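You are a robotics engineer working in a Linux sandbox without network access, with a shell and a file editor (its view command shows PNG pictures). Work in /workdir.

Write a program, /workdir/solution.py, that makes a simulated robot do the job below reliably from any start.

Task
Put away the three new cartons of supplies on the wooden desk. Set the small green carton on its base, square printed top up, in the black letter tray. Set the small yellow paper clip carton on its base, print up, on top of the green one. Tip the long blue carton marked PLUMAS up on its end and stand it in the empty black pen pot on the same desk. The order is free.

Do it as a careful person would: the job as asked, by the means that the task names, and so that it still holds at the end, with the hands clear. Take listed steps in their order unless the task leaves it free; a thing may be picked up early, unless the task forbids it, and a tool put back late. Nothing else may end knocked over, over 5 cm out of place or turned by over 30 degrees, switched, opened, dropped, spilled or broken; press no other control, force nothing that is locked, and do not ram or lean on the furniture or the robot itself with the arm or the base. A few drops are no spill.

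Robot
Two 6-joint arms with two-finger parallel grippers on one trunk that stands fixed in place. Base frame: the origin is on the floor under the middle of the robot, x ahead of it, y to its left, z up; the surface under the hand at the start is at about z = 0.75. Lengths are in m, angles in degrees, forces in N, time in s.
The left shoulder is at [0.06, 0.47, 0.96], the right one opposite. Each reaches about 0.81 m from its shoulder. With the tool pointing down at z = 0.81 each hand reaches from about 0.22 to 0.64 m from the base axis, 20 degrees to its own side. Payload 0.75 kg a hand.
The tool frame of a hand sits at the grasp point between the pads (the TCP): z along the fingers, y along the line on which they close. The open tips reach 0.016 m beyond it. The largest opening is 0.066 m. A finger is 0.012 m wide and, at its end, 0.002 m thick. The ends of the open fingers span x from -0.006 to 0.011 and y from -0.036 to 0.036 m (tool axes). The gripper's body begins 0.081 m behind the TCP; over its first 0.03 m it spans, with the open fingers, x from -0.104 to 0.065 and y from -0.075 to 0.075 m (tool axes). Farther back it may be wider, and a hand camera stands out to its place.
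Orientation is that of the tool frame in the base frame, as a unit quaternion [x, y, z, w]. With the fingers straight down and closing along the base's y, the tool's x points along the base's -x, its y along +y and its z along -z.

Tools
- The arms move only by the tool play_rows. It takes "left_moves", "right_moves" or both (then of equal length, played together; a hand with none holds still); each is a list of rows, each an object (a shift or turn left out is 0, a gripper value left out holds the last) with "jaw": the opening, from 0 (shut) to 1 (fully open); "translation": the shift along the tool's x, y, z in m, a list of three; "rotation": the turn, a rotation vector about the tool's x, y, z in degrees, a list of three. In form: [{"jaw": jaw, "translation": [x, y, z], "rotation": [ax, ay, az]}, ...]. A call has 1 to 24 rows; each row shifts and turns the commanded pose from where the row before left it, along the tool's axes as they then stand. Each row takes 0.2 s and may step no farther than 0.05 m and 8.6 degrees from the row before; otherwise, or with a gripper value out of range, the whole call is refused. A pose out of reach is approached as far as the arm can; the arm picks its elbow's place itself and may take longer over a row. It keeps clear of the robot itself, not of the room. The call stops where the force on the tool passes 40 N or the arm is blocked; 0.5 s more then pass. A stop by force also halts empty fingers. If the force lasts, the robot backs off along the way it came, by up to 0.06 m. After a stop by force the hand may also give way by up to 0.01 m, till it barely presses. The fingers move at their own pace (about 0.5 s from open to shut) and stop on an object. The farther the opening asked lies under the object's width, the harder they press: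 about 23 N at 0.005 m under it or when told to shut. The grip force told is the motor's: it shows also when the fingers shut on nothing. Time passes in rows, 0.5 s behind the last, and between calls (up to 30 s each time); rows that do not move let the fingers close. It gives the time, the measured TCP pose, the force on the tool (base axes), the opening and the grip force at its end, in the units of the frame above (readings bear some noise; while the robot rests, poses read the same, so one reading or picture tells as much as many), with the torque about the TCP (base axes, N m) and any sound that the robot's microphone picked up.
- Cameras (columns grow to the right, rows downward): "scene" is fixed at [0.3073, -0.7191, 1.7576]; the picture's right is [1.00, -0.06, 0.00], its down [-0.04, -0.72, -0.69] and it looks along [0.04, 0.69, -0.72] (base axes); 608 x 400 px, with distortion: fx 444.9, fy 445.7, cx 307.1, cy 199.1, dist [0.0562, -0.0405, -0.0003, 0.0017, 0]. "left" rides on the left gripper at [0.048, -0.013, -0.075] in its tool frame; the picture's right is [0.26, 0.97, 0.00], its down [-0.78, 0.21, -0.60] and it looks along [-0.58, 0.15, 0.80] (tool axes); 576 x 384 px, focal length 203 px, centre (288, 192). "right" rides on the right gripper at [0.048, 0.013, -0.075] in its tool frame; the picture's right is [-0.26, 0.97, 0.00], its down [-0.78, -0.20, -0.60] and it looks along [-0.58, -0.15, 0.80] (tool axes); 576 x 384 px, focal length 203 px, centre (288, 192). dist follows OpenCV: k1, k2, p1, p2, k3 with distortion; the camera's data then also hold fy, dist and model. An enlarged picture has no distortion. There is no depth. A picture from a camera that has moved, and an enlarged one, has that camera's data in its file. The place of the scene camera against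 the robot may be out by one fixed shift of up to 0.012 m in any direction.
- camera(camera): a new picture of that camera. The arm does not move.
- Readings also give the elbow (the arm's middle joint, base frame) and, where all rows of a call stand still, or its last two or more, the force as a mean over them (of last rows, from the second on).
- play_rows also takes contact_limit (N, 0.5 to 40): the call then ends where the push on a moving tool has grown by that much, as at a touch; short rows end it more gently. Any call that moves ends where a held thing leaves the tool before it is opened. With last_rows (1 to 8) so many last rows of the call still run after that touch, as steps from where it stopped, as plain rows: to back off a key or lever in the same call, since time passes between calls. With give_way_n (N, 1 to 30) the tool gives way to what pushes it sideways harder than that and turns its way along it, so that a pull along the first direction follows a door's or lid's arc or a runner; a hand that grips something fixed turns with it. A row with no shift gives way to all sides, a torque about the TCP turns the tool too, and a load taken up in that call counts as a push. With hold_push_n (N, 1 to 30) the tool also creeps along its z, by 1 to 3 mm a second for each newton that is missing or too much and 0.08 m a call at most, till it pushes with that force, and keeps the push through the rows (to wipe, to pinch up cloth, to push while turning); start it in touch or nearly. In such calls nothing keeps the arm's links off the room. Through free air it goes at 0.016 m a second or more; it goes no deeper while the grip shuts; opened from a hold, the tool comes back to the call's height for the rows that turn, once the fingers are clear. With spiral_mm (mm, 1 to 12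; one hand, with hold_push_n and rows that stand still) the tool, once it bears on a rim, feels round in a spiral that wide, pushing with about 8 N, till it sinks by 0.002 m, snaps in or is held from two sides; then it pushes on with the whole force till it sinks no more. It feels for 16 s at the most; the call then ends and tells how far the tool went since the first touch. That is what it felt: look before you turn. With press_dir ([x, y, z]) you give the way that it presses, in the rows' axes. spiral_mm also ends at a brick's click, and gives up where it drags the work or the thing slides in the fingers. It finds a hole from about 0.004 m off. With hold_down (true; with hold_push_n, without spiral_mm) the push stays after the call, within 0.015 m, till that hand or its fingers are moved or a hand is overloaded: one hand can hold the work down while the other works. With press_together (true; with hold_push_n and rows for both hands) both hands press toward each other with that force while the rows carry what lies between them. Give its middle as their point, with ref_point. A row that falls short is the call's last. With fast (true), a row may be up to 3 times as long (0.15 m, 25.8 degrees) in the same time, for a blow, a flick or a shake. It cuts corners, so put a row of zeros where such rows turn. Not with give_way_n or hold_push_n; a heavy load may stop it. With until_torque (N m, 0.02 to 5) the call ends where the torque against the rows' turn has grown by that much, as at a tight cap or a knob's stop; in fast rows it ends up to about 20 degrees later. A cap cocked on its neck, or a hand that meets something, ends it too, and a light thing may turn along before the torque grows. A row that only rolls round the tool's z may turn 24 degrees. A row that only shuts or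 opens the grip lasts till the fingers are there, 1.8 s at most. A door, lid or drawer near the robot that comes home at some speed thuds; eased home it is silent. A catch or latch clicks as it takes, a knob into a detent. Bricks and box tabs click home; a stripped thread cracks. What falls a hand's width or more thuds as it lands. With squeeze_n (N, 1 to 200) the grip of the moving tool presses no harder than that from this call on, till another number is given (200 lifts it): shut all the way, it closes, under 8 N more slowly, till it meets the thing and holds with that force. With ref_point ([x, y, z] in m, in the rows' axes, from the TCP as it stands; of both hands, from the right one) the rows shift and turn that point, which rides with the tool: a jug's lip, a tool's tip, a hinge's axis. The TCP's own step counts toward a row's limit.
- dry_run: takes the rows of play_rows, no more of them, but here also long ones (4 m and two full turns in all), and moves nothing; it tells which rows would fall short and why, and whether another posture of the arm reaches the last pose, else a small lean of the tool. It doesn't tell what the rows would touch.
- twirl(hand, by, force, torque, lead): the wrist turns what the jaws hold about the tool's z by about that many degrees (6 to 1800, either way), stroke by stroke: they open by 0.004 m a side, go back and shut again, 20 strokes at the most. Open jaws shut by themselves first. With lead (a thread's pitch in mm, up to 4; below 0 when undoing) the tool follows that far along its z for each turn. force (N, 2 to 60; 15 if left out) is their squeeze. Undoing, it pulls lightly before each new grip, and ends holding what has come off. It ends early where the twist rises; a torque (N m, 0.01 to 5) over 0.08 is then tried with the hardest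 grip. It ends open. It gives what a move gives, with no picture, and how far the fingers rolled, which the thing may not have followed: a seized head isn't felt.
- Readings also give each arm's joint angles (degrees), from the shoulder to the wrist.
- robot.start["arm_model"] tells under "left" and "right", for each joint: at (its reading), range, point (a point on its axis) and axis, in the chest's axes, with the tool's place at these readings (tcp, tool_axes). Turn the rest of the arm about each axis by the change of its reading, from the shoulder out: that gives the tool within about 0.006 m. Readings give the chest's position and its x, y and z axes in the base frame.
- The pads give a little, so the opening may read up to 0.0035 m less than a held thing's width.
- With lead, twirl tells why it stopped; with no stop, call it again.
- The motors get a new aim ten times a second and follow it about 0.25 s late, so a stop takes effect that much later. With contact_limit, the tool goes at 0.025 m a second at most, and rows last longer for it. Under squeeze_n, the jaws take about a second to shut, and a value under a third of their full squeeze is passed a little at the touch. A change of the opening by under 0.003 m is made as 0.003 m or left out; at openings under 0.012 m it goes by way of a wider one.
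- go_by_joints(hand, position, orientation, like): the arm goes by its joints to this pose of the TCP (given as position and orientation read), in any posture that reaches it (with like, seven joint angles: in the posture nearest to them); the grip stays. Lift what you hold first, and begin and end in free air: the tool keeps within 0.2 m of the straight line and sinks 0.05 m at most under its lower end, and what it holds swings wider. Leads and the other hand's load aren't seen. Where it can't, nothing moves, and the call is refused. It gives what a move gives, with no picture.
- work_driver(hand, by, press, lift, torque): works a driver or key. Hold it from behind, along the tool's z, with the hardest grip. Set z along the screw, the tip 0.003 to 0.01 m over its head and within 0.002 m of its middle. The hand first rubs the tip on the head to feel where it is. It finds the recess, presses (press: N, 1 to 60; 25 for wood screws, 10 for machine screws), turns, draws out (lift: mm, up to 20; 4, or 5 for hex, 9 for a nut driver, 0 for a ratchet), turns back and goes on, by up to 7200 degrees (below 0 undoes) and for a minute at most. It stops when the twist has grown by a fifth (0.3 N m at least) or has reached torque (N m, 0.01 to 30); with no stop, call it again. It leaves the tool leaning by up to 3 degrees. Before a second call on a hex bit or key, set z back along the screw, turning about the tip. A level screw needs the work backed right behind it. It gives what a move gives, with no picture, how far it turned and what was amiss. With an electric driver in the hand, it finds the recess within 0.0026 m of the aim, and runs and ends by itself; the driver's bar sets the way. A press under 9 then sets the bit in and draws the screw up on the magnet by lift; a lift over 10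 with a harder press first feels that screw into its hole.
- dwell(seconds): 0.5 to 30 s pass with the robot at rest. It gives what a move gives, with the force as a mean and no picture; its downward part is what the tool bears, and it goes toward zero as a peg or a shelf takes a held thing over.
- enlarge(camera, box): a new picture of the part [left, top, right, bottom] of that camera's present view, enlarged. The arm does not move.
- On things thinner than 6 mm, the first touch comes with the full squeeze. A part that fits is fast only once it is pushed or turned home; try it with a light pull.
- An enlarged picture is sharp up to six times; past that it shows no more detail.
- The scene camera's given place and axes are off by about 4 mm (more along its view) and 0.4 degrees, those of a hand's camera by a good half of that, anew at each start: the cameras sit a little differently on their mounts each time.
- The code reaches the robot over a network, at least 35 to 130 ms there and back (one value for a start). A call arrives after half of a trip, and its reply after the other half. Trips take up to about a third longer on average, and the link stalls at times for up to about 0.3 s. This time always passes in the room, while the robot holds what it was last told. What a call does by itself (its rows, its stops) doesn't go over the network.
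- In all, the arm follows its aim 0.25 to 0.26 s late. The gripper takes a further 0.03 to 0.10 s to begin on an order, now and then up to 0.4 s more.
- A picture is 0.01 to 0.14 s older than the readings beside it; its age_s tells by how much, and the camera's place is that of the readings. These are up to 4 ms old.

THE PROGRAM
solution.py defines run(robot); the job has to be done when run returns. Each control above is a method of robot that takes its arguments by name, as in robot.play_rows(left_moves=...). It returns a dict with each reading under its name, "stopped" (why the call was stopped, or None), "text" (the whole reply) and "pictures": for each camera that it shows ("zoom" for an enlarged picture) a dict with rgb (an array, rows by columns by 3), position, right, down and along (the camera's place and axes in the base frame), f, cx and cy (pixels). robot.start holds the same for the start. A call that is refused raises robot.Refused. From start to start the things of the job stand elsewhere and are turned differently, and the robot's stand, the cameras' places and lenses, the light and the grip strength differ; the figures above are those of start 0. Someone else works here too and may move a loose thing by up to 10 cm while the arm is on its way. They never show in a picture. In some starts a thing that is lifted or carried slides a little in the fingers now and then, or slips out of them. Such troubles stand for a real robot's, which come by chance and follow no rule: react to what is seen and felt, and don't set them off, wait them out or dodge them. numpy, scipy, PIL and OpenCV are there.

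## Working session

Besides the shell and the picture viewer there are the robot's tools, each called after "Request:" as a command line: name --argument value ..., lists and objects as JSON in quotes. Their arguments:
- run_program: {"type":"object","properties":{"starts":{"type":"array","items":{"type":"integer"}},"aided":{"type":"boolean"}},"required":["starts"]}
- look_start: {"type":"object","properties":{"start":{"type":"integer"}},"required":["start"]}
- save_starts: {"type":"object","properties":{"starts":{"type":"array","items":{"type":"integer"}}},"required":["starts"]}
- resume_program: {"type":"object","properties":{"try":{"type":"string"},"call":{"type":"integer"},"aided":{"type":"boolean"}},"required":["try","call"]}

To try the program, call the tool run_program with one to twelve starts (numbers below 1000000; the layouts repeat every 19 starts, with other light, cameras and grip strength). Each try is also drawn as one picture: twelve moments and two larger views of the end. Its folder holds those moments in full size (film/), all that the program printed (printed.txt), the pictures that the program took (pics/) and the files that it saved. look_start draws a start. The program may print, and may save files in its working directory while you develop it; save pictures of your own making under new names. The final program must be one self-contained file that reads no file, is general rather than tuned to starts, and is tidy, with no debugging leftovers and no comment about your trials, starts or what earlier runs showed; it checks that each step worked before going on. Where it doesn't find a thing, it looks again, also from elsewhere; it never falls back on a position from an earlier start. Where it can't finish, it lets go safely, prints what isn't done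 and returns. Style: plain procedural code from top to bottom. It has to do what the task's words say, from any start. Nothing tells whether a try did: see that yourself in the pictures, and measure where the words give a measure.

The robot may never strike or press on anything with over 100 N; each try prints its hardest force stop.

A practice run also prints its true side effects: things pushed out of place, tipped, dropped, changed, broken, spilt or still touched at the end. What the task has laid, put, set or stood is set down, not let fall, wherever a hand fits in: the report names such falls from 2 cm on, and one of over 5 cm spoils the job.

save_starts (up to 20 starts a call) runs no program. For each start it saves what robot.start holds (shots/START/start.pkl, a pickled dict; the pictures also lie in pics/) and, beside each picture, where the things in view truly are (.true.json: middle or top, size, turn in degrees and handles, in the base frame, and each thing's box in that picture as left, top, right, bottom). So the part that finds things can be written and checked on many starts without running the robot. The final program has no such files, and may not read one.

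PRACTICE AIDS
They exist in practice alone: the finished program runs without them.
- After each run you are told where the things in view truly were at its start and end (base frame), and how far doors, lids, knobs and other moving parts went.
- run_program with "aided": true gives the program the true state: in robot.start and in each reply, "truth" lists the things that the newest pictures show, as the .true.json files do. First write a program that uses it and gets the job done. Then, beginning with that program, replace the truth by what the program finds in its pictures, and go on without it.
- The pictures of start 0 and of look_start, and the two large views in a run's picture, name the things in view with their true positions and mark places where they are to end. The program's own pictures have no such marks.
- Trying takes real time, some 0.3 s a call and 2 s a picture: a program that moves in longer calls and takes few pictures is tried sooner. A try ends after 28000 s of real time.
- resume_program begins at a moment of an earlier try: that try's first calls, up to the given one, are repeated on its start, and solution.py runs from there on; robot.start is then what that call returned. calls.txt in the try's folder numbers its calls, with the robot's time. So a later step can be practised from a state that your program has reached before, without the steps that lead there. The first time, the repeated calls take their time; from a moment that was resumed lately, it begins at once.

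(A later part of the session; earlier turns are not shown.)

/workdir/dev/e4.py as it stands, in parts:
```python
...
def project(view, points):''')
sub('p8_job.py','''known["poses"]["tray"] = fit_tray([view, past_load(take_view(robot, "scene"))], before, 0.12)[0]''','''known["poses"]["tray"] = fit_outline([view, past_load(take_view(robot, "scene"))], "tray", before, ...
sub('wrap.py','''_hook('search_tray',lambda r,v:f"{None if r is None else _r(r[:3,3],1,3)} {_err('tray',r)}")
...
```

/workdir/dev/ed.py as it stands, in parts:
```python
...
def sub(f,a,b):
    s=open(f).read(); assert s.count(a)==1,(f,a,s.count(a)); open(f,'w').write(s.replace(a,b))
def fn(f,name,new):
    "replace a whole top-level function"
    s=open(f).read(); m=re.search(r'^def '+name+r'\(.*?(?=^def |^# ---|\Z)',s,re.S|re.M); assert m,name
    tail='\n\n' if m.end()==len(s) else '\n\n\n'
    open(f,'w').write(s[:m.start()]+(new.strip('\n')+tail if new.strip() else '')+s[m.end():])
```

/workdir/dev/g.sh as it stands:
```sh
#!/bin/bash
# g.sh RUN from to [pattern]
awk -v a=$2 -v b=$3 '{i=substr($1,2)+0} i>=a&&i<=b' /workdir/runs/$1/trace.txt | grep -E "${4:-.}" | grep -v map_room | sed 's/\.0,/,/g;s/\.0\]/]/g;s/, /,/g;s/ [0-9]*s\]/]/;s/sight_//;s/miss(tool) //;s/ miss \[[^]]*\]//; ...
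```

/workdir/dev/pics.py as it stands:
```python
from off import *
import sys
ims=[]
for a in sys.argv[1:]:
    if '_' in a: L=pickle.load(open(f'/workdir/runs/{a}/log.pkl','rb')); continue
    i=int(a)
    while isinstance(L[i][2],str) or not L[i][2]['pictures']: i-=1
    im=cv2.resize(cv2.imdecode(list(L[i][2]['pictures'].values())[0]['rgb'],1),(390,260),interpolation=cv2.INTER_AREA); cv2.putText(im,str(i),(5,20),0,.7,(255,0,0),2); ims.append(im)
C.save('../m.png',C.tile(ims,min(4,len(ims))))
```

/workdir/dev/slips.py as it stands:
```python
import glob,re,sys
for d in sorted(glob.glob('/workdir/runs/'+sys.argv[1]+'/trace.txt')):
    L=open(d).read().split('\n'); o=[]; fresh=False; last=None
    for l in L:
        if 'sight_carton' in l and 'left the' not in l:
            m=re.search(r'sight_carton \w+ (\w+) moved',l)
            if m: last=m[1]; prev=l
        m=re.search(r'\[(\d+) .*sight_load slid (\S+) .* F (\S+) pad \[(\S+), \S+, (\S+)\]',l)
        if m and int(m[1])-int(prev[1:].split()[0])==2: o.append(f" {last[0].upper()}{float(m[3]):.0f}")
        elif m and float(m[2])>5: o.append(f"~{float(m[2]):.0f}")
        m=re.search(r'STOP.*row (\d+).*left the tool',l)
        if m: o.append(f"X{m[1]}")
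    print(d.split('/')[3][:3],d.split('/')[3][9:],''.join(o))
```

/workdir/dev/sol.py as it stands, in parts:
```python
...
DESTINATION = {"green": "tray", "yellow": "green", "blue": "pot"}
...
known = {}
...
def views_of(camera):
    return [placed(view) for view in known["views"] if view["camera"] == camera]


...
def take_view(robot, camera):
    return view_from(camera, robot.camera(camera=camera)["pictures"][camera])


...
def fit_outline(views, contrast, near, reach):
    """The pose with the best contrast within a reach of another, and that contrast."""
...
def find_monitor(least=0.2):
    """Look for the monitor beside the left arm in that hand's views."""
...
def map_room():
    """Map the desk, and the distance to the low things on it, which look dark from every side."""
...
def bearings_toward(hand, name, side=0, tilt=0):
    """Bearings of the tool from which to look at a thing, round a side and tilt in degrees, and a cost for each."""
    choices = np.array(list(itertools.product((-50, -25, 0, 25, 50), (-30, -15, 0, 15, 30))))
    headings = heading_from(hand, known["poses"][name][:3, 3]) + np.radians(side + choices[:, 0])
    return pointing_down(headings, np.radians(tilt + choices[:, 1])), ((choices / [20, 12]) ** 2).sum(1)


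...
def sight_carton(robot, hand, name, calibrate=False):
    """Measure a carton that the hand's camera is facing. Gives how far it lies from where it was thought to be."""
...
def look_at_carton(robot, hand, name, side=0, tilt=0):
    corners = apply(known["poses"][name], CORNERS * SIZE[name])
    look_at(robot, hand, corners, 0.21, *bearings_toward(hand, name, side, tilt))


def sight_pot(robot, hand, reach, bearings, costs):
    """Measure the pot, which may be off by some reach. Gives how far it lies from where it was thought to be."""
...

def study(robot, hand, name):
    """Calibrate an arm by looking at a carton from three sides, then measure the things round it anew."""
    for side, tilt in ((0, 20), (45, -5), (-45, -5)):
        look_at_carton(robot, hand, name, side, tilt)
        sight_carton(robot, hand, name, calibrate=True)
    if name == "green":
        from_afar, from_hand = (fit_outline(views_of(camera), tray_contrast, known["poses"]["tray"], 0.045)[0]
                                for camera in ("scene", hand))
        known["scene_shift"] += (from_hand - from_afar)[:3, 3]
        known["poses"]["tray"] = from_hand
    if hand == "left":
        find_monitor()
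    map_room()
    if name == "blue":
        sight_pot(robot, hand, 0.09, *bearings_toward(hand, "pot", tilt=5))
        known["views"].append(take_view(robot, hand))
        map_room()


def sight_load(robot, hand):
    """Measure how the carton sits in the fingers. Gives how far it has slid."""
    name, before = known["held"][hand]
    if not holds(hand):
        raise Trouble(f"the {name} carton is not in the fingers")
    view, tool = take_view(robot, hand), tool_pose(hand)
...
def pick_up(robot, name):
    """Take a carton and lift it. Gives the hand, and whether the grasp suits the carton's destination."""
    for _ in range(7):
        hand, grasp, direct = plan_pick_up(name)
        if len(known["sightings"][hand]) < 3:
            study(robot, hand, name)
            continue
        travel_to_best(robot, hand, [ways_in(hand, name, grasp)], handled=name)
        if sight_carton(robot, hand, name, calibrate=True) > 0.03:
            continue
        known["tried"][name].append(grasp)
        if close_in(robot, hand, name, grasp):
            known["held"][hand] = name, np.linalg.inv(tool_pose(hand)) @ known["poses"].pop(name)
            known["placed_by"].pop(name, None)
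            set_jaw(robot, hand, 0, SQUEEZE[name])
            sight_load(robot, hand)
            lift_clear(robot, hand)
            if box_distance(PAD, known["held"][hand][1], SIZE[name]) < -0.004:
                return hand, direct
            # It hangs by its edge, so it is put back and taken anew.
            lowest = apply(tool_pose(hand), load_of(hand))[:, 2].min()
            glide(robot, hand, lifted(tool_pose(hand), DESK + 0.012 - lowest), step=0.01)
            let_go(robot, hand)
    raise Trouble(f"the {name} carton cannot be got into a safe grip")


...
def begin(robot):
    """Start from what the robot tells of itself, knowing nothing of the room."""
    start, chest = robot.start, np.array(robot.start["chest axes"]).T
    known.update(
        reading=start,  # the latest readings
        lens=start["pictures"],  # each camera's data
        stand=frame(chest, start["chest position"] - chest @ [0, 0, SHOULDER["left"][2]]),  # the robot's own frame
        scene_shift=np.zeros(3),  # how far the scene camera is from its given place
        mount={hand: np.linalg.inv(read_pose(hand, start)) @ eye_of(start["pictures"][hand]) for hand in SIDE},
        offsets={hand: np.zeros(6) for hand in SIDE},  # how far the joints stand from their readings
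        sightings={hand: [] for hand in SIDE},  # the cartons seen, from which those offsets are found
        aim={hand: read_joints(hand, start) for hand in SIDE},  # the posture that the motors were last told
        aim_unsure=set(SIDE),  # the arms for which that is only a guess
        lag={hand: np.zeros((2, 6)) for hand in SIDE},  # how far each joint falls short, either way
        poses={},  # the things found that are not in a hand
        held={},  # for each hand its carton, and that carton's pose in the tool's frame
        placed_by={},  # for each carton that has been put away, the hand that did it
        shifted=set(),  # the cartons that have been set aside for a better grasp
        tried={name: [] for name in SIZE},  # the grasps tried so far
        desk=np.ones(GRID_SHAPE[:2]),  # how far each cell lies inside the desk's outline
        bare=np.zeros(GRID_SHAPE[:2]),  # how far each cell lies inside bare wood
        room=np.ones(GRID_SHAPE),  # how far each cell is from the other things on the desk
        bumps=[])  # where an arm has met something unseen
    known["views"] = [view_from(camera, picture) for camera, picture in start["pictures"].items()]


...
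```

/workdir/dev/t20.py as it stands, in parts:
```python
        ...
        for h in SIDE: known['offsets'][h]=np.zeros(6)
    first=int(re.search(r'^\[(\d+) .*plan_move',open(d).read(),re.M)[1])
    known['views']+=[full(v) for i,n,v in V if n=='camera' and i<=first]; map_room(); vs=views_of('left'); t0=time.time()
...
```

Request:
run_program --starts '[102,112,113,114,115,116,117,118,122,126]' --aided true

```text
start 102: the program ran to its end; ended at 231 s after 144 calls; force stops 0; side effects: none; picture: runs/018_start102/film.png
truly, at the start (base frame, m): eyelet box middle [0.337, -0.124, 0.77], turned -157.0 degrees; letter tray middle [0.656, -0.307, 0.782], turned -121.0 degrees; paper clip box middle [0.36, -0.215, 0.763], turned 72.0 degrees; pen box middle [0.39, 0.39, 0.762], turned 159.0 degrees; pen pot middle [0.769, 0.37, 0.799], turned 9.0 degrees; notepad middle [0.35, 0.149, 0.754], turned -6.0 degrees; desk phone zero key middle [0.564, 0.136, 0.788], slid to -0.0 (shut 0.0, open 0.002); desk phone nine key middle [0.581, 0.115, 0.794], slid to -0.0 (shut 0.0, open 0.002); handset middle [0.61, 0.231, 0.816], turned -96.0 degrees; desk phone middle [0.61, 0.167, 0.793], turned -96.0 degrees; computer mouse middle [0.306, 0.497, 0.769], turned -94.0 degrees
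truly, at the end (base frame, m): eyelet box middle [0.668, -0.308, 0.774], turned 178.0 degrees; letter tray middle [0.656, -0.307, 0.783], turned -121.0 degrees; paper clip box middle [0.67, -0.31, 0.807], turned 178.0 degrees; pen box middle [0.774, 0.368, 0.831], turned -163.0 degrees; pen pot middle [0.769, 0.37, 0.799], turned 9.0 degrees; computer mouse middle [0.306, 0.497, 0.769], turned -94.0 degrees
truly, parts that move: desk phone zero key slides from 0 (shut) to 2 (open) mm: -0 at the start, -0 to -0 on the way, -0 at the end; desk phone nine key slides from 0 (shut) to 2 (open) mm: -0 at the start, -0 to -0 on the way, -0 at the end; middle desk pedestal drawer slides from 0 (shut) to 405 (open) mm: 0 at the start, 0 to 0 on the way, 0 at the end

start 112: the program ran to its end; ended at 292 s after 171 calls; force stops 0; side effects: none; picture: runs/018_start112/film.png
truly, at the start (base frame, m): eyelet box middle [0.46, 0.191, 0.77], turned 43.0 degrees; letter tray middle [0.771, 0.348, 0.782], turned 32.0 degrees; paper clip box middle [0.401, 0.104, 0.763], turned 180.0 degrees; pen box middle [0.075, 0.704, 0.762], turned -31.0 degrees; pen pot middle [0.25, 0.874, 0.799], turned 175.0 degrees; notepad middle [0.196, 0.367, 0.754], turned 40.0 degrees; desk phone zero key middle [0.354, 0.511, 0.788], slid to -0.0 (shut 0.0, open 0.002); handset middle [0.319, 0.609, 0.816], turned -50.0 degrees; desk phone nine key middle [0.382, 0.507, 0.794], slid to -0.0 (shut 0.0, open 0.002); desk phone middle [0.365, 0.564, 0.793], turned -50.0 degrees; computer mouse middle [-0.082, 0.569, 0.769], turned -48.0 degrees
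truly, at the end (base frame, m): eyelet box middle [0.714, 0.403, 0.774], turned -163.0 degrees; letter tray middle [0.771, 0.348, 0.783], turned 32.0 degrees; paper clip box middle [0.713, 0.402, 0.807], turned -177.0 degrees; pen box middle [0.249, 0.88, 0.831], turned 139.0 degrees; pen pot middle [0.25, 0.875, 0.799], turned 175.0 degrees; handset middle [0.319, 0.609, 0.816], turned -50.0 degrees; desk phone zero key middle [0.354, 0.511, 0.788], slid to -0.0 (shut 0.0, open 0.002); desk phone nine key middle [0.382, 0.507, 0.794], slid to -0.0 (shut 0.0, open 0.002); desk phone middle [0.365, 0.564, 0.793], turned -50.0 degrees; notepad middle [0.196, 0.367, 0.754], turned 40.0 degrees
truly, parts that move: desk phone zero key slides from 0 (shut) to 2 (open) mm: -0 at the start, -0 to -0 on the way, -0 at the end; desk phone nine key slides from 0 (shut) to 2 (open) mm: -0 at the start, -0 to -0 on the way, -0 at the end; top desk pedestal drawer slides from 0 (shut) to 405 (open) mm: 0 at the start, 0 to 0 on the way, 0 at the end; middle desk pedestal drawer slides from 0 (shut) to 405 (open) mm: 0 at the start, 0 to 0 on the way, 0 at the end
Trouble: the left arm was stopped: stopped in row 8 (left hand): the held thing left the tool; the commanded pose is now the measured one.

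start 113: the program ran to its end; ended at 242 s after 153 calls; force stops 0; side effects: none; picture: runs/018_start113/film.png
truly, at the start (base frame, m): eyelet box middle [0.287, -0.168, 0.77], turned -47.0 degrees; letter tray middle [0.707, -0.253, 0.782], turned -6.0 degrees; paper clip box middle [0.267, -0.337, 0.763], turned 30.0 degrees; pen box middle [0.524, 0.475, 0.762], turned -120.0 degrees; pen pot middle [0.806, 0.457, 0.799], turned -122.0 degrees; notepad middle [0.374, 0.152, 0.754], turned -10.0 degrees; desk phone zero key middle [0.586, 0.125, 0.788], slid to -0.0 (shut 0.0, open 0.002); handset middle [0.638, 0.216, 0.816], turned -100.0 degrees; desk phone nine key middle [0.601, 0.102, 0.794], slid to -0.0 (shut 0.0, open 0.002); desk phone middle [0.634, 0.152, 0.793], turned -100.0 degrees; computer mouse middle [0.353, 0.502, 0.769], turned -98.0 degrees
truly, at the end (base frame, m): eyelet box middle [0.668, -0.283, 0.774], turned 86.0 degrees; letter tray middle [0.707, -0.253, 0.783], turned -6.0 degrees; paper clip box middle [0.667, -0.284, 0.807], turned 176.0 degrees; pen box middle [0.807, 0.454, 0.831], turned 86.0 degrees; pen pot middle [0.806, 0.457, 0.799], turned -122.0 degrees; computer mouse middle [0.353, 0.502, 0.769], turned -98.0 degrees
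truly, parts that move: desk phone zero key slides from 0 (shut) to 2 (open) mm: -0 at the start, -0 to -0 on the way, -0 at the end; desk phone nine key slides from 0 (shut) to 2 (open) mm: -0 at the start, -0 to -0 on the way, -0 at the end

start 114: the program ran to its end; ended at 291 s after 178 calls; force stops 0; side effects: none; picture: runs/018_start114/film.png
truly, at the start (base frame, m): eyelet box middle [0.231, -0.086, 0.77], turned 67.0 degrees; letter tray middle [0.649, -0.272, 0.782], turned -13.0 degrees; paper clip box middle [0.356, -0.248, 0.763], turned -1.0 degrees; pen box middle [0.379, 0.376, 0.762], turned 9.0 degrees; pen pot middle [0.652, 0.409, 0.799], turned 12.0 degrees; notepad middle [0.34, 0.132, 0.754], turned -13.0 degrees; desk phone zero key middle [0.55, 0.094, 0.788], slid to -0.0 (shut 0.0, open 0.002); desk phone nine key middle [0.565, 0.07, 0.794], slid to -0.0 (shut 0.0, open 0.002); handset middle [0.607, 0.182, 0.816], turned -103.0 degrees; desk phone middle [0.599, 0.119, 0.793], turned -103.0 degrees; computer mouse middle [0.338, 0.483, 0.769], turned -101.0 degrees
truly, at the end (base frame, m): eyelet box middle [0.638, -0.22, 0.774], turned -88.0 degrees; letter tray middle [0.649, -0.272, 0.783], turned -13.0 degrees; paper clip box middle [0.642, -0.217, 0.807], turned -177.0 degrees; pen box middle [0.656, 0.411, 0.831], turned 37.0 degrees; pen pot middle [0.652, 0.409, 0.799], turned 12.0 degrees; computer mouse middle [0.338, 0.483, 0.769], turned -101.0 degrees
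truly, parts that move: desk phone zero key slides from 0 (shut) to 2 (open) mm: -0 at the start, -0 to -0 on the way, -0 at the end; desk phone nine key slides from 0 (shut) to 2 (open) mm: -0 at the start, -0 to -0 on the way, -0 at the end; print computer print key slides from 0 (shut) to 3 (open) mm: -0 at the start, -0 to -0 on the way, -0 at the end; print computer power switch turns from 0 (shut) to 50 (open) degrees: -0 at the start, -0 to -0 on the way, -0 at the end
Trouble: the left arm was stopped: stopped in row 7 (left hand): the held thing left the tool; the commanded pose is now the measured one.

start 115: the program ran to its end; ended at 253 s after 148 calls; force stops 0; side effects: none; picture: runs/018_start115/film.png
truly, at the start (base frame, m): eyelet box middle [0.302, -0.283, 0.77], turned -70.0 degrees; letter tray middle [0.698, -0.33, 0.782], turned 89.0 degrees; paper clip box middle [0.251, -0.515, 0.763], turned 148.0 degrees; pen box middle [0.591, 0.169, 0.762], turned 73.0 degrees; pen pot middle [0.752, 0.212, 0.799], turned -179.0 degrees; notepad middle [0.365, -0.052, 0.754], turned -13.0 degrees; desk phone zero key middle [0.576, -0.089, 0.788], slid to -0.0 (shut 0.0, open 0.002); computer mouse middle [0.363, 0.299, 0.769], turned -101.0 degrees; handset middle [0.633, -0.001, 0.816], turned -103.0 degrees; desk phone nine key middle [0.59, -0.113, 0.794], slid to -0.0 (shut 0.0, open 0.002); desk phone middle [0.625, -0.065, 0.793], turned -103.0 degrees
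truly, at the end (base frame, m): eyelet box middle [0.666, -0.33, 0.774], turned -152.0 degrees; letter tray middle [0.698, -0.33, 0.783], turned 89.0 degrees; paper clip box middle [0.662, -0.329, 0.807], turned 28.0 degrees; pen box middle [0.753, 0.211, 0.831], turned -153.0 degrees; pen pot middle [0.752, 0.212, 0.799], turned -179.0 degrees; computer mouse middle [0.363, 0.299, 0.769], turned -101.0 degrees
truly, parts that move: desk phone zero key slides from 0 (shut) to 2 (open) mm: -0 at the start, -0 to -0 on the way, -0 at the end; desk phone nine key slides from 0 (shut) to 2 (open) mm: -0 at the start, -0 to -0 on the way, -0 at the end; print computer print key slides from 0 (shut) to 3 (open) mm: -0 at the start, -0 to -0 on the way, -0 at the end

start 116: the program ran to its end; ended at 226 s after 138 calls; force stops 0; side effects: none; picture: runs/018_start116/film.png
truly, at the start (base frame, m): eyelet box middle [0.383, -0.117, 0.77], turned 15.0 degrees; letter tray middle [0.695, -0.296, 0.782], turned 45.0 degrees; paper clip box middle [0.323, -0.283, 0.763], turned -47.0 degrees; pen box middle [0.421, 0.407, 0.762], turned 175.0 degrees; pen pot middle [0.741, 0.468, 0.799], turned 62.0 degrees; notepad middle [0.398, 0.172, 0.754], turned -9.0 degrees
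truly, at the end (base frame, m): eyelet box middle [0.663, -0.282, 0.774], turned -46.0 degrees; letter tray middle [0.695, -0.296, 0.783], turned 45.0 degrees; paper clip box middle [0.666, -0.283, 0.807], turned -136.0 degrees; pen box middle [0.743, 0.469, 0.831], turned 110.0 degrees; pen pot middle [0.741, 0.468, 0.799], turned 62.0 degrees; computer mouse middle [0.372, 0.522, 0.769], turned -97.0 degrees
truly, parts that move: desk phone nine key slides from 0 (shut) to 2 (open) mm: -0 at the start, -0 to -0 on the way, -0 at the end; desk phone zero key slides from 0 (shut) to 2 (open) mm: -0 at the start, -0 to -0 on the way, -0 at the end; print computer print key slides from 0 (shut) to 3 (open) mm: -0 at the start, -0 to -0 on the way, -0 at the end

start 117: the program ran to its end; ended at 265 s after 166 calls; force stops 0; side effects: none; picture: runs/018_start117/film.png
truly, at the start (base frame, m): eyelet box middle [0.274, -0.182, 0.77], turned 13.0 degrees; letter tray middle [0.57, -0.353, 0.782], turned 106.0 degrees; paper clip box middle [0.282, -0.398, 0.763], turned 155.0 degrees; pen box middle [0.557, 0.402, 0.762], turned 9.0 degrees; pen pot middle [0.711, 0.408, 0.799], turned 166.0 degrees; notepad middle [0.342, 0.086, 0.754], turned -14.0 degrees; desk phone zero key middle [0.553, 0.046, 0.788], slid to -0.0 (shut 0.0, open 0.002); desk phone nine key middle [0.566, 0.022, 0.794], slid to -0.0 (shut 0.0, open 0.002); handset middle [0.61, 0.133, 0.816], turned -103.0 degrees; desk phone middle [0.602, 0.07, 0.793], turned -104.0 degrees
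truly, at the end (base frame, m): eyelet box middle [0.566, -0.354, 0.774], turned -43.0 degrees; letter tray middle [0.57, -0.353, 0.783], turned 106.0 degrees; paper clip box middle [0.573, -0.355, 0.807], turned 138.0 degrees; pen box middle [0.714, 0.408, 0.831], turned 6.0 degrees; pen pot middle [0.711, 0.408, 0.799], turned 166.0 degrees; print computer middle [0.531, 0.743, 0.931], turned -94.0 degrees
truly, parts that move: desk phone zero key slides from 0 (shut) to 2 (open) mm: -0 at the start, -0 to -0 on the way, -0 at the end; desk phone nine key slides from 0 (shut) to 2 (open) mm: -0 at the start, -0 to -0 on the way, -0 at the end; print computer print key slides from 0 (shut) to 3 (open) mm: -0 at the start, -0 to -0 on the way, -0 at the end
Trouble: the right arm was stopped: stopped in row 8 (right hand): the held thing left the tool; the commanded pose is now the measured one.

start 118: the program ran to its end; ended at 244 s after 144 calls; force stops 0; side effects: none; picture: runs/018_start118/film.png
truly, at the start (base frame, m): eyelet box middle [0.475, -0.285, 0.77], turned -178.0 degrees; letter tray middle [0.733, -0.33, 0.782], turned -123.0 degrees; paper clip box middle [0.37, -0.352, 0.763], turned 70.0 degrees; pen box middle [0.592, 0.356, 0.762], turned -100.0 degrees; pen pot middle [0.706, 0.313, 0.799], turned -105.0 degrees; notepad middle [0.445, 0.099, 0.754], turned -11.0 degrees; desk phone zero key middle [0.657, 0.069, 0.788], slid to -0.0 (shut 0.0, open 0.002); desk phone nine key middle [0.672, 0.045, 0.794], slid to -0.0 (shut 0.0, open 0.002); handset middle [0.71, 0.159, 0.816], turned -101.0 degrees
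truly, at the end (base frame, m): eyelet box middle [0.667, -0.303, 0.774], turned -154.0 degrees; letter tray middle [0.733, -0.33, 0.783], turned -123.0 degrees; paper clip box middle [0.665, -0.298, 0.807], turned 28.0 degrees; pen box middle [0.705, 0.313, 0.831], turned 90.0 degrees; pen pot middle [0.706, 0.313, 0.799], turned -105.0 degrees; computer mouse middle [0.43, 0.449, 0.769], turned -99.0 degrees
truly, parts that move: desk phone zero key slides from 0 (shut) to 2 (open) mm: -0 at the start, -0 to -0 on the way, -0 at the end; desk phone nine key slides from 0 (shut) to 2 (open) mm: -0 at the start, -0 to -0 on the way, -0 at the end

start 122: the program ran to its end; ended at 255 s after 160 calls; force stops 0; side effects: none; picture: runs/018_start122/film.png
truly, at the start (base frame, m): eyelet box middle [0.457, 0.053, 0.77], turned 58.0 degrees; letter tray middle [0.678, 0.267, 0.782], turned -143.0 degrees; paper clip box middle [0.353, -0.071, 0.763], turned 169.0 degrees; pen box middle [0.176, 0.718, 0.762], turned 13.0 degrees; pen pot middle [0.336, 0.833, 0.799], turned -165.0 degrees; notepad middle [0.185, 0.356, 0.754], turned 29.0 degrees; handset middle [0.351, 0.571, 0.816], turned -61.0 degrees; desk phone zero key middle [0.368, 0.468, 0.788], slid to -0.0 (shut 0.0, open 0.002); desk phone nine key middle [0.394, 0.46, 0.794], slid to -0.0 (shut 0.0, open 0.002); desk phone middle [0.388, 0.519, 0.793], turned -61.0 degrees; computer mouse middle [-0.05, 0.614, 0.769], turned -57.0 degrees
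truly, at the end (base frame, m): eyelet box middle [0.649, 0.282, 0.774], turned 127.0 degrees; letter tray middle [0.678, 0.267, 0.783], turned -143.0 degrees; paper clip box middle [0.652, 0.284, 0.807], turned 143.0 degrees; pen box middle [0.335, 0.838, 0.831], turned -54.0 degrees; pen pot middle [0.336, 0.833, 0.799], turned -165.0 degrees; handset middle [0.351, 0.571, 0.816], turned -61.0 degrees; desk phone zero key middle [0.368, 0.468, 0.788], slid to -0.0 (shut 0.0, open 0.002); desk phone nine key middle [0.394, 0.46, 0.794], slid to -0.0 (shut 0.0, open 0.002); desk phone middle [0.388, 0.519, 0.793], turned -61.0 degrees; notepad middle [0.185, 0.356, 0.754], turned 29.0 degrees
truly, parts that move: desk phone zero key slides from 0 (shut) to 2 (open) mm: -0 at the start, -0 to -0 on the way, -0 at the end; desk phone nine key slides from 0 (shut) to 2 (open) mm: -0 at the start, -0 to -0 on the way, -0 at the end; top desk pedestal drawer slides from 0 (shut) to 405 (open) mm: 0 at the start, 0 to 0 on the way, 0 at the end; middle desk pedestal drawer slides from 0 (shut) to 405 (open) mm: 0 at the start, 0 to 0 on the way, 0 at the end
Trouble: the left arm was stopped: stopped in row 7 (left hand): the held thing left the tool; the commanded pose is now the measured one.

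start 126: the program ran to its end; ended at 318 s after 198 calls; force stops 0; side effects: none; picture: runs/018_start126/film.png
truly, at the start (base frame, m): eyelet box middle [0.299, 0.117, 0.77], turned 129.0 degrees; letter tray middle [0.728, 0.275, 0.782], turned 68.0 degrees; paper clip box middle [0.489, 0.023, 0.763], turned 92.0 degrees; pen box middle [0.073, 0.639, 0.762], turned -71.0 degrees; pen pot middle [0.108, 0.793, 0.799], turned -58.0 degrees; handset middle [0.301, 0.588, 0.816], turned -49.0 degrees; desk phone zero key middle [0.338, 0.49, 0.788], slid to -0.0 (shut 0.0, open 0.002); notepad middle [0.182, 0.343, 0.754], turned 41.0 degrees; desk phone nine key middle [0.366, 0.487, 0.794], slid to -0.0 (shut 0.0, open 0.002); desk phone middle [0.347, 0.544, 0.793], turned -49.0 degrees
truly, at the end (base frame, m): eyelet box middle [0.672, 0.302, 0.774], turned -127.0 degrees; letter tray middle [0.728, 0.275, 0.783], turned 68.0 degrees; paper clip box middle [0.675, 0.301, 0.807], turned 144.0 degrees; pen box middle [0.108, 0.795, 0.831], turned 155.0 degrees; pen pot middle [0.108, 0.793, 0.799], turned -58.0 degrees; handset middle [0.301, 0.588, 0.816], turned -49.0 degrees; desk phone middle [0.347, 0.544, 0.793], turned -49.0 degrees; notepad middle [0.182, 0.343, 0.754], turned 41.0 degrees
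truly, parts that move: desk phone zero key slides from 0 (shut) to 2 (open) mm: -0 at the start, -0 to -0 on the way, -0 at the end; desk phone nine key slides from 0 (shut) to 2 (open) mm: -0 at the start, -0 to -0 on the way, -0 at the end; print computer print key slides from 0 (shut) to 3 (open) mm: -0 at the start, -0 to -0 on the way, -0 at the end; top desk pedestal drawer slides from 0 (shut) to 405 (open) mm: 0 at the start, 0 to 0 on the way, 0 at the end
Trouble: the left arm was stopped: stopped in row 10 (left hand): the held thing left the tool; the commanded pose is now the measured one.
```

```bash
cd /workdir/dev; python3 audit.py '018_*' | sed 's/[0-9]*:clipboard[^|]*|\? *//g' | cut -c10-330; python3 slips.py '018*' | cut -c5- | paste -d'|' - - -; for d in ../runs/018_*; do echo -n "$(basename $d|cut -c10-): "; grep -oE "sight_pot .*" $d/trace.txt | sed 's/sight_pot moved //;s/\.0,/,/g;s/, -49.*/]/;s/ err //' | tr '\n' ' '; grep -o "FOOT.*" $d/trace.txt | sed 's/FOOT r //;s/\.. z .*//' | tr '\n' ' '; echo; done; python3 clear.py '018_*' | cut -c10-200
```

```text
102 34:G [86,29,0] t0 | 135:rel B [2,0,-3] t-2
112 83:STOP [0.394,0.105,0.763] t0 | 97:Y [-51,-2,0] t0
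113 74:Y [57,-16,0] t0
114 126:STOP [0.379,0.378,0.762] t0 | 169:rel B [2,0,0] t-2
115 33:G [34,-69,0] t0 | 87:G [2,1,1] t0
116 83:G [2,1,0] t0
117 75:STOP [0.279,-0.4,0.763] t0
118 36:G [48,63,0] t0
122 46:grip G [3,-2,0] t0 | 76:grip Y [1,2,0] t0 | 78:STOP [0.35,-0.062,0.763] t0
126 66:G [69,-50,0] t0 | 147:STOP [0.036,0.675,0.762] t0 | 
102  G13 Y11 G11 B18|112  G13 Y11X8 Y12~6 G11 B18~7|113  G13 Y13 G14 B18
114  G13~8~14 Y14 G13 B15X7 B16|115  G11~7 Y13 G12 B19|116  G12 Y13 G12 B19
117  G12~7 Y12X8 Y13 G13 B17|118  G10 Y12 G11 B18|122  G12 Y12X7 Y12 G11 B18
126  G13~5 Y13 G13 B19X10 B18~8||
102: 60.8 lk 0.42[-7, -4] 0.5 lk 0.47[-7, -5] 31 30 30 
112: 30.8 lk 0.42[-3, 13] 30 31 30 
113: 22.2 lk 0.41[13, 10] 2.5 lk 0.48[12, 12] 30 30 30 
114: 23.6 lk 0.38[-0, 7] 2.6 lk 0.4[0, 10] 31 30 31 
115: 5.4 lk 0.32[1, -6] 5.9 lk 0.37[-2, -10] 31 30 30 
116: 8.8 lk 0.48[4, -7] 1.6 lk 0.51[5, -9] 31 30 31 
117: 17.1 lk 0.33[-7, 3] 4.4 lk 0.39[-4, 7] 34 32 31 
118: 25.3 lk 0.5[16, 16] 1.2 lk 0.34[17, 15] 30 32 31 
122: 8.4 lk 0.5[-5, 3] 32 31 30 
126: 10.0 lk 0.38[3, 5] 36 31 30 30 
102 phone 15@115b8 pot 22@131b0 tray 22@97b9
112 phone 28@67b9 pot 9@163b13 tray 4@58b8
113 pot 7@145b2 tray 25@62b19 mouse 29@147b9
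114 pot 18@170b2 tray 23@66b8 mon 11@170b15 mouse 26@151b12
115 pot 19@138b2
116 pot 22@130b0 tray 12@54b8
117 phone 20@142b17 pot 14@158b0 tray 28@62b9
118 pot 2@131b3 tray 16@94b13
122 phone 8@82b13 pot 19@152b2
126 phone 28@192b8 pot 7@146b6 tray 6@95b8
```

```bash
cd /workdir/dev; python3 - <<'E'
from ed import *
fn('p7_look.py','study','''def study(robot, hand, name):
    """Calibrate an arm by looking at a carton from three sides."""
    for side, tilt in ((0, 20), (45, -5), (-45, -5)):
        look_at_carton(robot, hand, name, side, tilt)
        sight_carton(robot, hand, name, calibrate=True)
    if hand == "left":
        find_monitor()
    map_room()


def check_holder(robot, hand, holder):
    """Measure the tray or the pot anew, now that the arm which will go there is calibrated."""
    known["unchecked"].remove(holder)
    if holder == "tray":
        from_afar, from_hand = (fit_outline(views_of(camera), tray_contrast, known["poses"]["tray"], 0.045)[0]
                                for camera in ("scene", hand))
        known["scene_shift"] += (from_hand - from_afar)[:3, 3]
        known["poses"]["tray"] = from_hand
    else:
        sight_pot(robot, hand, 0.09, *bearings_toward(hand, "pot", tilt=5))
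        known["views"].append(take_view(robot, hand))
        find_monitor()
    map_room()
''')
sub('p8_job.py','''            study(robot, hand, name)
            continue
''','''            study(robot, hand, name)
            continue
        if DESTINATION[name] in known["unchecked"]:
            check_holder(robot, hand, DESTINATION[name])
            continue
''')
sub('p8_job.py','for _ in range(7):','for _ in range(8):')
sub('p8_job.py','''        held={},''','''        unchecked={"tray", "pot"},  # the holders that no calibrated arm has measured yet
        held={},''')
E
python3 build.py wrap.py; python3 lint.py; awk 'length>120' sol.py | wc -l; ./g.sh 018_start126 136 150 | cut -c1-110; grep -h "plan_move" ../runs/018_*/trace.txt | sed 's/.*plan_move //;s/ z .*(/ (/;s/ z .*//;s/cost //;s/\.[0-9] [lr][a-z]*//' | awk '$2>25' | tr '\n' ';'
```

```text
unused run
attempt UNDEFINED ['trouble', 'arguments']
1817 lines
0
[136] travel left [-87,-7,145,1,44,21] at [0.08,0.68,0.86] 
[137] carton left blue moved 21.2 lk 0.98 tilt 0.4 z 0.7611 err [3,4,-1] yaw 0.4
[138] glide [-3.9,-0.5,-1.7] dz 1.7 ang 0.5 F [2,-10,6] 
[139] carton left blue moved 0.7 lk 0.98 tilt 0.7 z 0.7604 err [3,4,-2] yaw 0.4 
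[140] glide [-0.2,-0.1,-0.4] dz 0.4 ang 0.2 F [-2,0,7] 
[141] carton left blue moved 0.6 lk 0.98 tilt 0.7 z 0.7606 err [3,4,-1] yaw 0.3 
[142] glide [-1.1,-1,0.3] dz -0.3 ang 0.4 F [-2,4,8] 
[143] carton left blue moved 0.3 lk 0.97 tilt 0.6 z 0.7604 err [3,4,-2] yaw 0.3 
[145] load slid 1.9 lk 0.96 w 53.3 F 18.9 pad [-42.9,0.3,-1.4] tilt 0.4 err [3,4,-3] yaw -0.2 
[146] glide [0.7,-0.1,0.8] dz -0.8 ang 0.1 F [2,-4,-11] 
[147] STOP play_rows stopped in row 10 (left hand): the held thing left the tool; the commanded pose is now th
[147] glide TROUBLE the left arm was stopped: stopped in row 10 (left hand): the held thing left the tool; the
[148] set_jaw d [-0.2,0,0] 
[149] glide [0.9,0.7,-1.6] dz 1.6 ang 1.3 F [-2,1,-9] 
blue 38;
```

Request:
run_program --starts '[131,141,145,150,164,169,119,120]' --aided true

```text
start 131: the program ran to its end; ended at 238 s after 141 calls; force stops 0; side effects: none; picture: runs/019_start131/film.png
truly, at the start (base frame, m): eyelet box middle [0.46, 0.191, 0.77], turned 43.0 degrees; letter tray middle [0.771, 0.348, 0.782], turned 32.0 degrees; paper clip box middle [0.401, 0.104, 0.763], turned 180.0 degrees; pen box middle [0.075, 0.704, 0.762], turned -31.0 degrees; pen pot middle [0.25, 0.874, 0.799], turned 175.0 degrees; notepad middle [0.196, 0.367, 0.754], turned 40.0 degrees; desk phone zero key middle [0.354, 0.511, 0.788], slid to -0.0 (shut 0.0, open 0.002); handset middle [0.319, 0.609, 0.816], turned -50.0 degrees; desk phone nine key middle [0.382, 0.507, 0.794], slid to -0.0 (shut 0.0, open 0.002); desk phone middle [0.365, 0.564, 0.793], turned -50.0 degrees; computer mouse middle [-0.082, 0.569, 0.769], turned -48.0 degrees
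truly, at the end (base frame, m): eyelet box middle [0.695, 0.389, 0.774], turned -147.0 degrees; letter tray middle [0.771, 0.348, 0.783], turned 32.0 degrees; paper clip box middle [0.696, 0.39, 0.807], turned -161.0 degrees; pen box middle [0.251, 0.877, 0.831], turned 139.0 degrees; pen pot middle [0.25, 0.874, 0.799], turned 175.0 degrees; handset middle [0.319, 0.609, 0.816], turned -50.0 degrees; desk phone zero key middle [0.354, 0.511, 0.788], slid to -0.0 (shut 0.0, open 0.002); desk phone nine key middle [0.382, 0.507, 0.794], slid to -0.0 (shut 0.0, open 0.002); notepad middle [0.196, 0.367, 0.754], turned 40.0 degrees; desk phone middle [0.365, 0.564, 0.793], turned -50.0 degrees
truly, parts that move: desk phone zero key slides from 0 (shut) to 2 (open) mm: -0 at the start, -0 to -0 on the way, -0 at the end; desk phone nine key slides from 0 (shut) to 2 (open) mm: -0 at the start, -0 to -0 on the way, -0 at the end; top desk pedestal drawer slides from 0 (shut) to 405 (open) mm: 0 at the start, 0 to 0 on the way, 0 at the end; middle desk pedestal drawer slides from 0 (shut) to 405 (open) mm: 0 at the start, 0 to 0 on the way, 0 at the end

start 141: the program ran to its end; ended at 311 s after 189 calls; force stops 0; side effects: none; picture: runs/019_start141/film.png
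truly, at the start (base frame, m): eyelet box middle [0.457, 0.053, 0.77], turned 58.0 degrees; letter tray middle [0.678, 0.267, 0.782], turned -143.0 degrees; paper clip box middle [0.353, -0.071, 0.763], turned 169.0 degrees; pen box middle [0.176, 0.718, 0.762], turned 13.0 degrees; pen pot middle [0.336, 0.833, 0.799], turned -165.0 degrees; notepad middle [0.185, 0.356, 0.754], turned 29.0 degrees; handset middle [0.351, 0.571, 0.816], turned -61.0 degrees; desk phone zero key middle [0.368, 0.468, 0.788], slid to -0.0 (shut 0.0, open 0.002); desk phone nine key middle [0.394, 0.46, 0.794], slid to -0.0 (shut 0.0, open 0.002); desk phone middle [0.388, 0.519, 0.793], turned -61.0 degrees; computer mouse middle [-0.05, 0.614, 0.769], turned -57.0 degrees
truly, at the end (base frame, m): eyelet box middle [0.671, 0.291, 0.774], turned 156.0 degrees; letter tray middle [0.678, 0.267, 0.783], turned -143.0 degrees; paper clip box middle [0.675, 0.291, 0.807], turned 157.0 degrees; pen box middle [0.337, 0.834, 0.831], turned 121.0 degrees; pen pot middle [0.336, 0.833, 0.799], turned -165.0 degrees; handset middle [0.351, 0.571, 0.816], turned -61.0 degrees; desk phone nine key middle [0.394, 0.46, 0.794], slid to -0.0 (shut 0.0, open 0.002); desk phone middle [0.388, 0.519, 0.793], turned -61.0 degrees; notepad middle [0.185, 0.356, 0.754], turned 29.0 degrees
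truly, parts that move: desk phone zero key slides from 0 (shut) to 2 (open) mm: -0 at the start, -0 to -0 on the way, -0 at the end; desk phone nine key slides from 0 (shut) to 2 (open) mm: -0 at the start, -0 to -0 on the way, -0 at the end; top desk pedestal drawer slides from 0 (shut) to 405 (open) mm: 0 at the start, 0 to 0 on the way, 0 at the end; middle desk pedestal drawer slides from 0 (shut) to 405 (open) mm: 0 at the start, 0 to 0 on the way, 0 at the end
Trouble: the left arm was stopped: stopped in row 7 (left hand): the held thing left the tool; the commanded pose is now the measured one.
Trouble: the left arm was stopped: stopped in row 10 (left hand): the held thing left the tool; the commanded pose is now the measured one.

start 145: the program ran to its end; ended at 237 s after 147 calls; force stops 0; side effects: none; picture: runs/019_start145/film.png
truly, at the start (base frame, m): eyelet box middle [0.299, 0.117, 0.77], turned 129.0 degrees; letter tray middle [0.728, 0.275, 0.782], turned 68.0 degrees; paper clip box middle [0.489, 0.023, 0.763], turned 92.0 degrees; pen box middle [0.073, 0.639, 0.762], turned -71.0 degrees; pen pot middle [0.108, 0.793, 0.799], turned -58.0 degrees; handset middle [0.301, 0.588, 0.816], turned -49.0 degrees; desk phone zero key middle [0.338, 0.49, 0.788], slid to -0.0 (shut 0.0, open 0.002); notepad middle [0.182, 0.343, 0.754], turned 41.0 degrees; desk phone nine key middle [0.366, 0.487, 0.794], slid to -0.0 (shut 0.0, open 0.002); desk phone middle [0.347, 0.544, 0.793], turned -49.0 degrees
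truly, at the end (base frame, m): eyelet box middle [0.666, 0.306, 0.774], turned -38.0 degrees; letter tray middle [0.728, 0.275, 0.783], turned 68.0 degrees; paper clip box middle [0.67, 0.307, 0.807], turned 143.0 degrees; pen box middle [0.106, 0.795, 0.831], turned 147.0 degrees; pen pot middle [0.108, 0.793, 0.799], turned -58.0 degrees; handset middle [0.301, 0.588, 0.816], turned -49.0 degrees; desk phone zero key middle [0.338, 0.49, 0.788], slid to -0.0 (shut 0.0, open 0.002); desk phone nine key middle [0.366, 0.487, 0.794], slid to -0.0 (shut 0.0, open 0.002); desk phone middle [0.347, 0.544, 0.793], turned -49.0 degrees; notepad middle [0.182, 0.343, 0.754], turned 41.0 degrees
truly, parts that move: desk phone zero key slides from 0 (shut) to 2 (open) mm: -0 at the start, -0 to -0 on the way, -0 at the end; desk phone nine key slides from 0 (shut) to 2 (open) mm: -0 at the start, -0 to -0 on the way, -0 at the end; top desk pedestal drawer slides from 0 (shut) to 405 (open) mm: 0 at the start, 0 to 0 on the way, 0 at the end; middle desk pedestal drawer slides from 0 (shut) to 405 (open) mm: 0 at the start, 0 to 0 on the way, 0 at the end

start 150: the program ran to its end; ended at 299 s after 182 calls; force stops 0; side effects: none; picture: runs/019_start150/film.png
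truly, at the start (base frame, m): eyelet box middle [0.46, 0.191, 0.77], turned 43.0 degrees; letter tray middle [0.771, 0.348, 0.782], turned 32.0 degrees; paper clip box middle [0.401, 0.104, 0.763], turned 180.0 degrees; pen box middle [0.075, 0.704, 0.762], turned -31.0 degrees; pen pot middle [0.25, 0.874, 0.799], turned 175.0 degrees; notepad middle [0.196, 0.367, 0.754], turned 40.0 degrees; desk phone zero key middle [0.354, 0.511, 0.788], slid to -0.0 (shut 0.0, open 0.002); handset middle [0.319, 0.609, 0.816], turned -50.0 degrees; desk phone nine key middle [0.382, 0.507, 0.794], slid to -0.0 (shut 0.0, open 0.002); desk phone middle [0.365, 0.564, 0.793], turned -50.0 degrees; computer mouse middle [-0.082, 0.569, 0.769], turned -48.0 degrees
truly, at the end (base frame, m): eyelet box middle [0.716, 0.407, 0.774], turned -149.0 degrees; letter tray middle [0.771, 0.348, 0.783], turned 32.0 degrees; paper clip box middle [0.719, 0.408, 0.807], turned -164.0 degrees; pen box middle [0.249, 0.875, 0.831], turned -51.0 degrees; pen pot middle [0.25, 0.874, 0.799], turned 175.0 degrees; handset middle [0.319, 0.609, 0.816], turned -50.0 degrees; notepad middle [0.196, 0.367, 0.754], turned 40.0 degrees; desk phone middle [0.365, 0.564, 0.793], turned -50.0 degrees
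truly, parts that move: desk phone zero key slides from 0 (shut) to 2 (open) mm: -0 at the start, -0 to -0 on the way, -0 at the end; desk phone nine key slides from 0 (shut) to 2 (open) mm: -0 at the start, -0 to -0 on the way, -0 at the end; top desk pedestal drawer slides from 0 (shut) to 405 (open) mm: 0 at the start, 0 to 0 on the way, 0 at the end; middle desk pedestal drawer slides from 0 (shut) to 405 (open) mm: 0 at the start, 0 to 0 on the way, 0 at the end; print computer print key slides from 0 (shut) to 3 (open) mm: -0 at the start, -0 to -0 on the way, -0 at the end
Trouble: the blue carton cannot be made out in the fingers.
Trouble: the left arm was stopped: stopped in row 1 (left hand): the held thing left the tool; the commanded pose is now the measured one.

start 164: the program ran to its end; ended at 254 s after 156 calls; force stops 0; side effects: none; picture: runs/019_start164/film.png
truly, at the start (base frame, m): eyelet box middle [0.299, 0.117, 0.77], turned 129.0 degrees; letter tray middle [0.728, 0.275, 0.782], turned 68.0 degrees; paper clip box middle [0.489, 0.023, 0.763], turned 92.0 degrees; pen box middle [0.073, 0.639, 0.762], turned -71.0 degrees; pen pot middle [0.108, 0.793, 0.799], turned -58.0 degrees; handset middle [0.301, 0.588, 0.816], turned -49.0 degrees; desk phone zero key middle [0.338, 0.49, 0.788], slid to -0.0 (shut 0.0, open 0.002); notepad middle [0.182, 0.343, 0.754], turned 41.0 degrees; desk phone nine key middle [0.366, 0.487, 0.794], slid to -0.0 (shut 0.0, open 0.002); desk phone middle [0.347, 0.544, 0.793], turned -49.0 degrees
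truly, at the end (base frame, m): eyelet box middle [0.67, 0.304, 0.774], turned -128.0 degrees; letter tray middle [0.728, 0.275, 0.783], turned 68.0 degrees; paper clip box middle [0.672, 0.303, 0.807], turned 143.0 degrees; pen box middle [0.105, 0.795, 0.831], turned 143.0 degrees; pen pot middle [0.108, 0.793, 0.799], turned -58.0 degrees; handset middle [0.301, 0.588, 0.816], turned -49.0 degrees; desk phone nine key middle [0.366, 0.487, 0.794], slid to -0.0 (shut 0.0, open 0.002); desk phone zero key middle [0.338, 0.49, 0.788], slid to -0.0 (shut 0.0, open 0.002); desk phone middle [0.347, 0.544, 0.793], turned -49.0 degrees; notepad middle [0.182, 0.343, 0.754], turned 41.0 degrees
truly, parts that move: desk phone zero key slides from 0 (shut) to 2 (open) mm: -0 at the start, -0 to -0 on the way, -0 at the end; desk phone nine key slides from 0 (shut) to 2 (open) mm: -0 at the start, -0 to -0 on the way, -0 at the end; top desk pedestal drawer slides from 0 (shut) to 405 (open) mm: 0 at the start, 0 to 0 on the way, 0 at the end; middle desk pedestal drawer slides from 0 (shut) to 405 (open) mm: 0 at the start, 0 to 0 on the way, 0 at the end

start 169: the program ran to its end; ended at 240 s after 143 calls; force stops 0; side effects: none; picture: runs/019_start169/film.png
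truly, at the start (base frame, m): eyelet box middle [0.46, 0.191, 0.77], turned 43.0 degrees; letter tray middle [0.771, 0.348, 0.782], turned 32.0 degrees; paper clip box middle [0.401, 0.104, 0.763], turned 180.0 degrees; pen box middle [0.075, 0.704, 0.762], turned -31.0 degrees; pen pot middle [0.25, 0.874, 0.799], turned 175.0 degrees; notepad middle [0.196, 0.367, 0.754], turned 40.0 degrees; desk phone zero key middle [0.354, 0.511, 0.788], slid to -0.0 (shut 0.0, open 0.002); handset middle [0.319, 0.609, 0.816], turned -50.0 degrees; desk phone nine key middle [0.382, 0.507, 0.794], slid to -0.0 (shut 0.0, open 0.002); desk phone middle [0.365, 0.564, 0.793], turned -50.0 degrees; computer mouse middle [-0.082, 0.569, 0.769], turned -48.0 degrees
truly, at the end (base frame, m): eyelet box middle [0.692, 0.387, 0.774], turned -147.0 degrees; letter tray middle [0.771, 0.348, 0.783], turned 32.0 degrees; paper clip box middle [0.696, 0.385, 0.807], turned -147.0 degrees; pen box middle [0.254, 0.877, 0.831], turned 143.0 degrees; pen pot middle [0.25, 0.874, 0.799], turned 175.0 degrees; handset middle [0.319, 0.609, 0.816], turned -50.0 degrees; desk phone zero key middle [0.354, 0.511, 0.788], slid to -0.0 (shut 0.0, open 0.002); desk phone nine key middle [0.382, 0.507, 0.794], slid to -0.0 (shut 0.0, open 0.002); desk phone middle [0.365, 0.564, 0.793], turned -50.0 degrees; notepad middle [0.196, 0.367, 0.754], turned 40.0 degrees
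truly, parts that move: desk phone zero key slides from 0 (shut) to 2 (open) mm: -0 at the start, -0 to -0 on the way, -0 at the end; desk phone nine key slides from 0 (shut) to 2 (open) mm: -0 at the start, -0 to -0 on the way, -0 at the end; top desk pedestal drawer slides from 0 (shut) to 405 (open) mm: 0 at the start, 0 to 0 on the way, 0 at the end; middle desk pedestal drawer slides from 0 (shut) to 405 (open) mm: 0 at the start, 0 to 0 on the way, 0 at the end

start 119: the program ran to its end; ended at 223 s after 137 calls; force stops 0; side effects: none; picture: runs/019_start119/film.png
truly, at the start (base frame, m): eyelet box middle [0.33, -0.126, 0.77], turned -95.0 degrees; letter tray middle [0.67, -0.274, 0.782], turned 64.0 degrees; paper clip box middle [0.4, -0.366, 0.763], turned -57.0 degrees; pen box middle [0.551, 0.415, 0.762], turned -11.0 degrees; pen pot middle [0.697, 0.353, 0.799], turned -176.0 degrees; notepad middle [0.335, 0.154, 0.754], turned -5.0 degrees; desk phone zero key middle [0.549, 0.146, 0.788], slid to -0.0 (shut 0.0, open 0.002); desk phone nine key middle [0.566, 0.125, 0.794], slid to -0.0 (shut 0.0, open 0.002); handset middle [0.592, 0.242, 0.816], turned -95.0 degrees; desk phone middle [0.594, 0.178, 0.793], turned -95.0 degrees
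truly, at the end (base frame, m): eyelet box middle [0.632, -0.28, 0.774], turned -146.0 degrees; letter tray middle [0.67, -0.274, 0.783], turned 64.0 degrees; paper clip box middle [0.631, -0.278, 0.807], turned -145.0 degrees; pen box middle [0.699, 0.354, 0.831], turned 20.0 degrees; pen pot middle [0.697, 0.353, 0.799], turned -176.0 degrees; computer mouse middle [0.283, 0.501, 0.769], turned -93.0 degrees
truly, parts that move: desk phone zero key slides from 0 (shut) to 2 (open) mm: -0 at the start, -0 to -0 on the way, -0 at the end; desk phone nine key slides from 0 (shut) to 2 (open) mm: -0 at the start, -0 to -0 on the way, -0 at the end; print computer print key slides from 0 (shut) to 3 (open) mm: -0 at the start, -0 to -0 on the way, -0 at the end

start 120: the program ran to its end; ended at 243 s after 145 calls; force stops 0; side effects: none; picture: runs/019_start120/film.png
truly, at the start (base frame, m): eyelet box middle [0.26, -0.245, 0.77], turned 136.0 degrees; letter tray middle [0.685, -0.287, 0.782], turned 137.0 degrees; paper clip box middle [0.352, -0.286, 0.763], turned 82.0 degrees; pen box middle [0.562, 0.331, 0.762], turned 156.0 degrees; pen pot middle [0.738, 0.349, 0.799], turned 134.0 degrees; notepad middle [0.339, 0.144, 0.754], turned -10.0 degrees; desk phone zero key middle [0.551, 0.116, 0.788], slid to -0.0 (shut 0.0, open 0.002); desk phone nine key middle [0.566, 0.093, 0.794], slid to -0.0 (shut 0.0, open 0.002); handset middle [0.603, 0.207, 0.816], turned -100.0 degrees; desk phone middle [0.599, 0.143, 0.793], turned -100.0 degrees
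truly, at the end (base frame, m): eyelet box middle [0.623, -0.332, 0.774], turned -44.0 degrees; letter tray middle [0.685, -0.287, 0.783], turned 137.0 degrees; paper clip box middle [0.628, -0.332, 0.807], turned 47.0 degrees; pen box middle [0.74, 0.35, 0.831], turned 138.0 degrees; pen pot middle [0.738, 0.349, 0.799], turned 134.0 degrees; computer mouse middle [0.32, 0.494, 0.769], turned -98.0 degrees
truly, parts that move: desk phone zero key slides from 0 (shut) to 2 (open) mm: -0 at the start, -0 to -0 on the way, -0 at the end; desk phone nine key slides from 0 (shut) to 2 (open) mm: -0 at the start, -0 to -0 on the way, -0 at the end
```

```bash
cd /workdir/dev; python3 audit.py '019_*' | sed 's/[0-9]*:clipboard[^|]*|\? *//g' | cut -c10-330; python3 clear.py '019_*' | cut -c10-200; n=$(grep -m1 "cannot be made out" ../runs/019_start150/trace.txt | cut -d' ' -f1 | tr -d '['); ./g.sh 019_start150 $((n-4)) $((n+4)); python3 pics.py 019_start150 $((n-2)) $n
```

```text
119 54:rel G [0,0,-2] t-1
120 
131 
141 78:grip Y [1,-2,1] t0 | 80:STOP [0.352,-0.068,0.763] t0 | 103:STOP [0.344,-0.049,0.763] t0 | 124:grip Y [0,-3,0] t0 | 157:grip B [0,2,0] t0
145 
150 75:Y [-8,-74,0] t0 | 127:STOP [0.041,0.726,0.762] t0
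164 40:G [36,-49,0] t0 | 89:grip Y [2,0,0] t0 | 105:rel Y [0,0,-3] t0 | 
169 
119 pot 22@129b11 tray 21@55b17 mon 12@129b27
120 phone 21@101b0 pot 23@136b9 tray 23@58b0
131 pot 2@133b13 tray 16@64b20
141 phone 12@83b12 pot 20@180b0 mon -19@164b22
145 pot 6@114b6 tray 13@64b8 mon -1@115b8
150 phone 29@108b12 pot 9@172b0 tray 5@66b19
164 pot 14@124b8 tray 6@73b8
169 pot 15@135b13 tray 16@63b20
[122] carton left blue moved 0.2 lk 0.98 tilt 0.4 z 0.7599 err [1,3,-2] yaw -0.0 
[124] load slid 1.5 lk 0.97 w 53.6 F 16.8 pad [-40.9,-0.1,-3.3] tilt 0.6 err [2,3,-2] yaw -0.1 
[125] glide [0.6,-0.5,-1] dz 0.9 ang 0.6 F [1,0,-10] 
[126] load TROUBLE the blue carton cannot be made out in the fingers
[127] STOP play_rows stopped in row 1 (left hand): the held thing left the tool; the commanded pose is now the measured one
[127] glide TROUBLE the left arm was stopped: stopped in row 1 (left hand): the held thing left the tool; the commanded pose 
[128] set_jaw d [0,0,0] 
[129] glide [-0.3,-0.6,-3.5] dz 3.5 ang 1.2 F [1,2,-8] 
```

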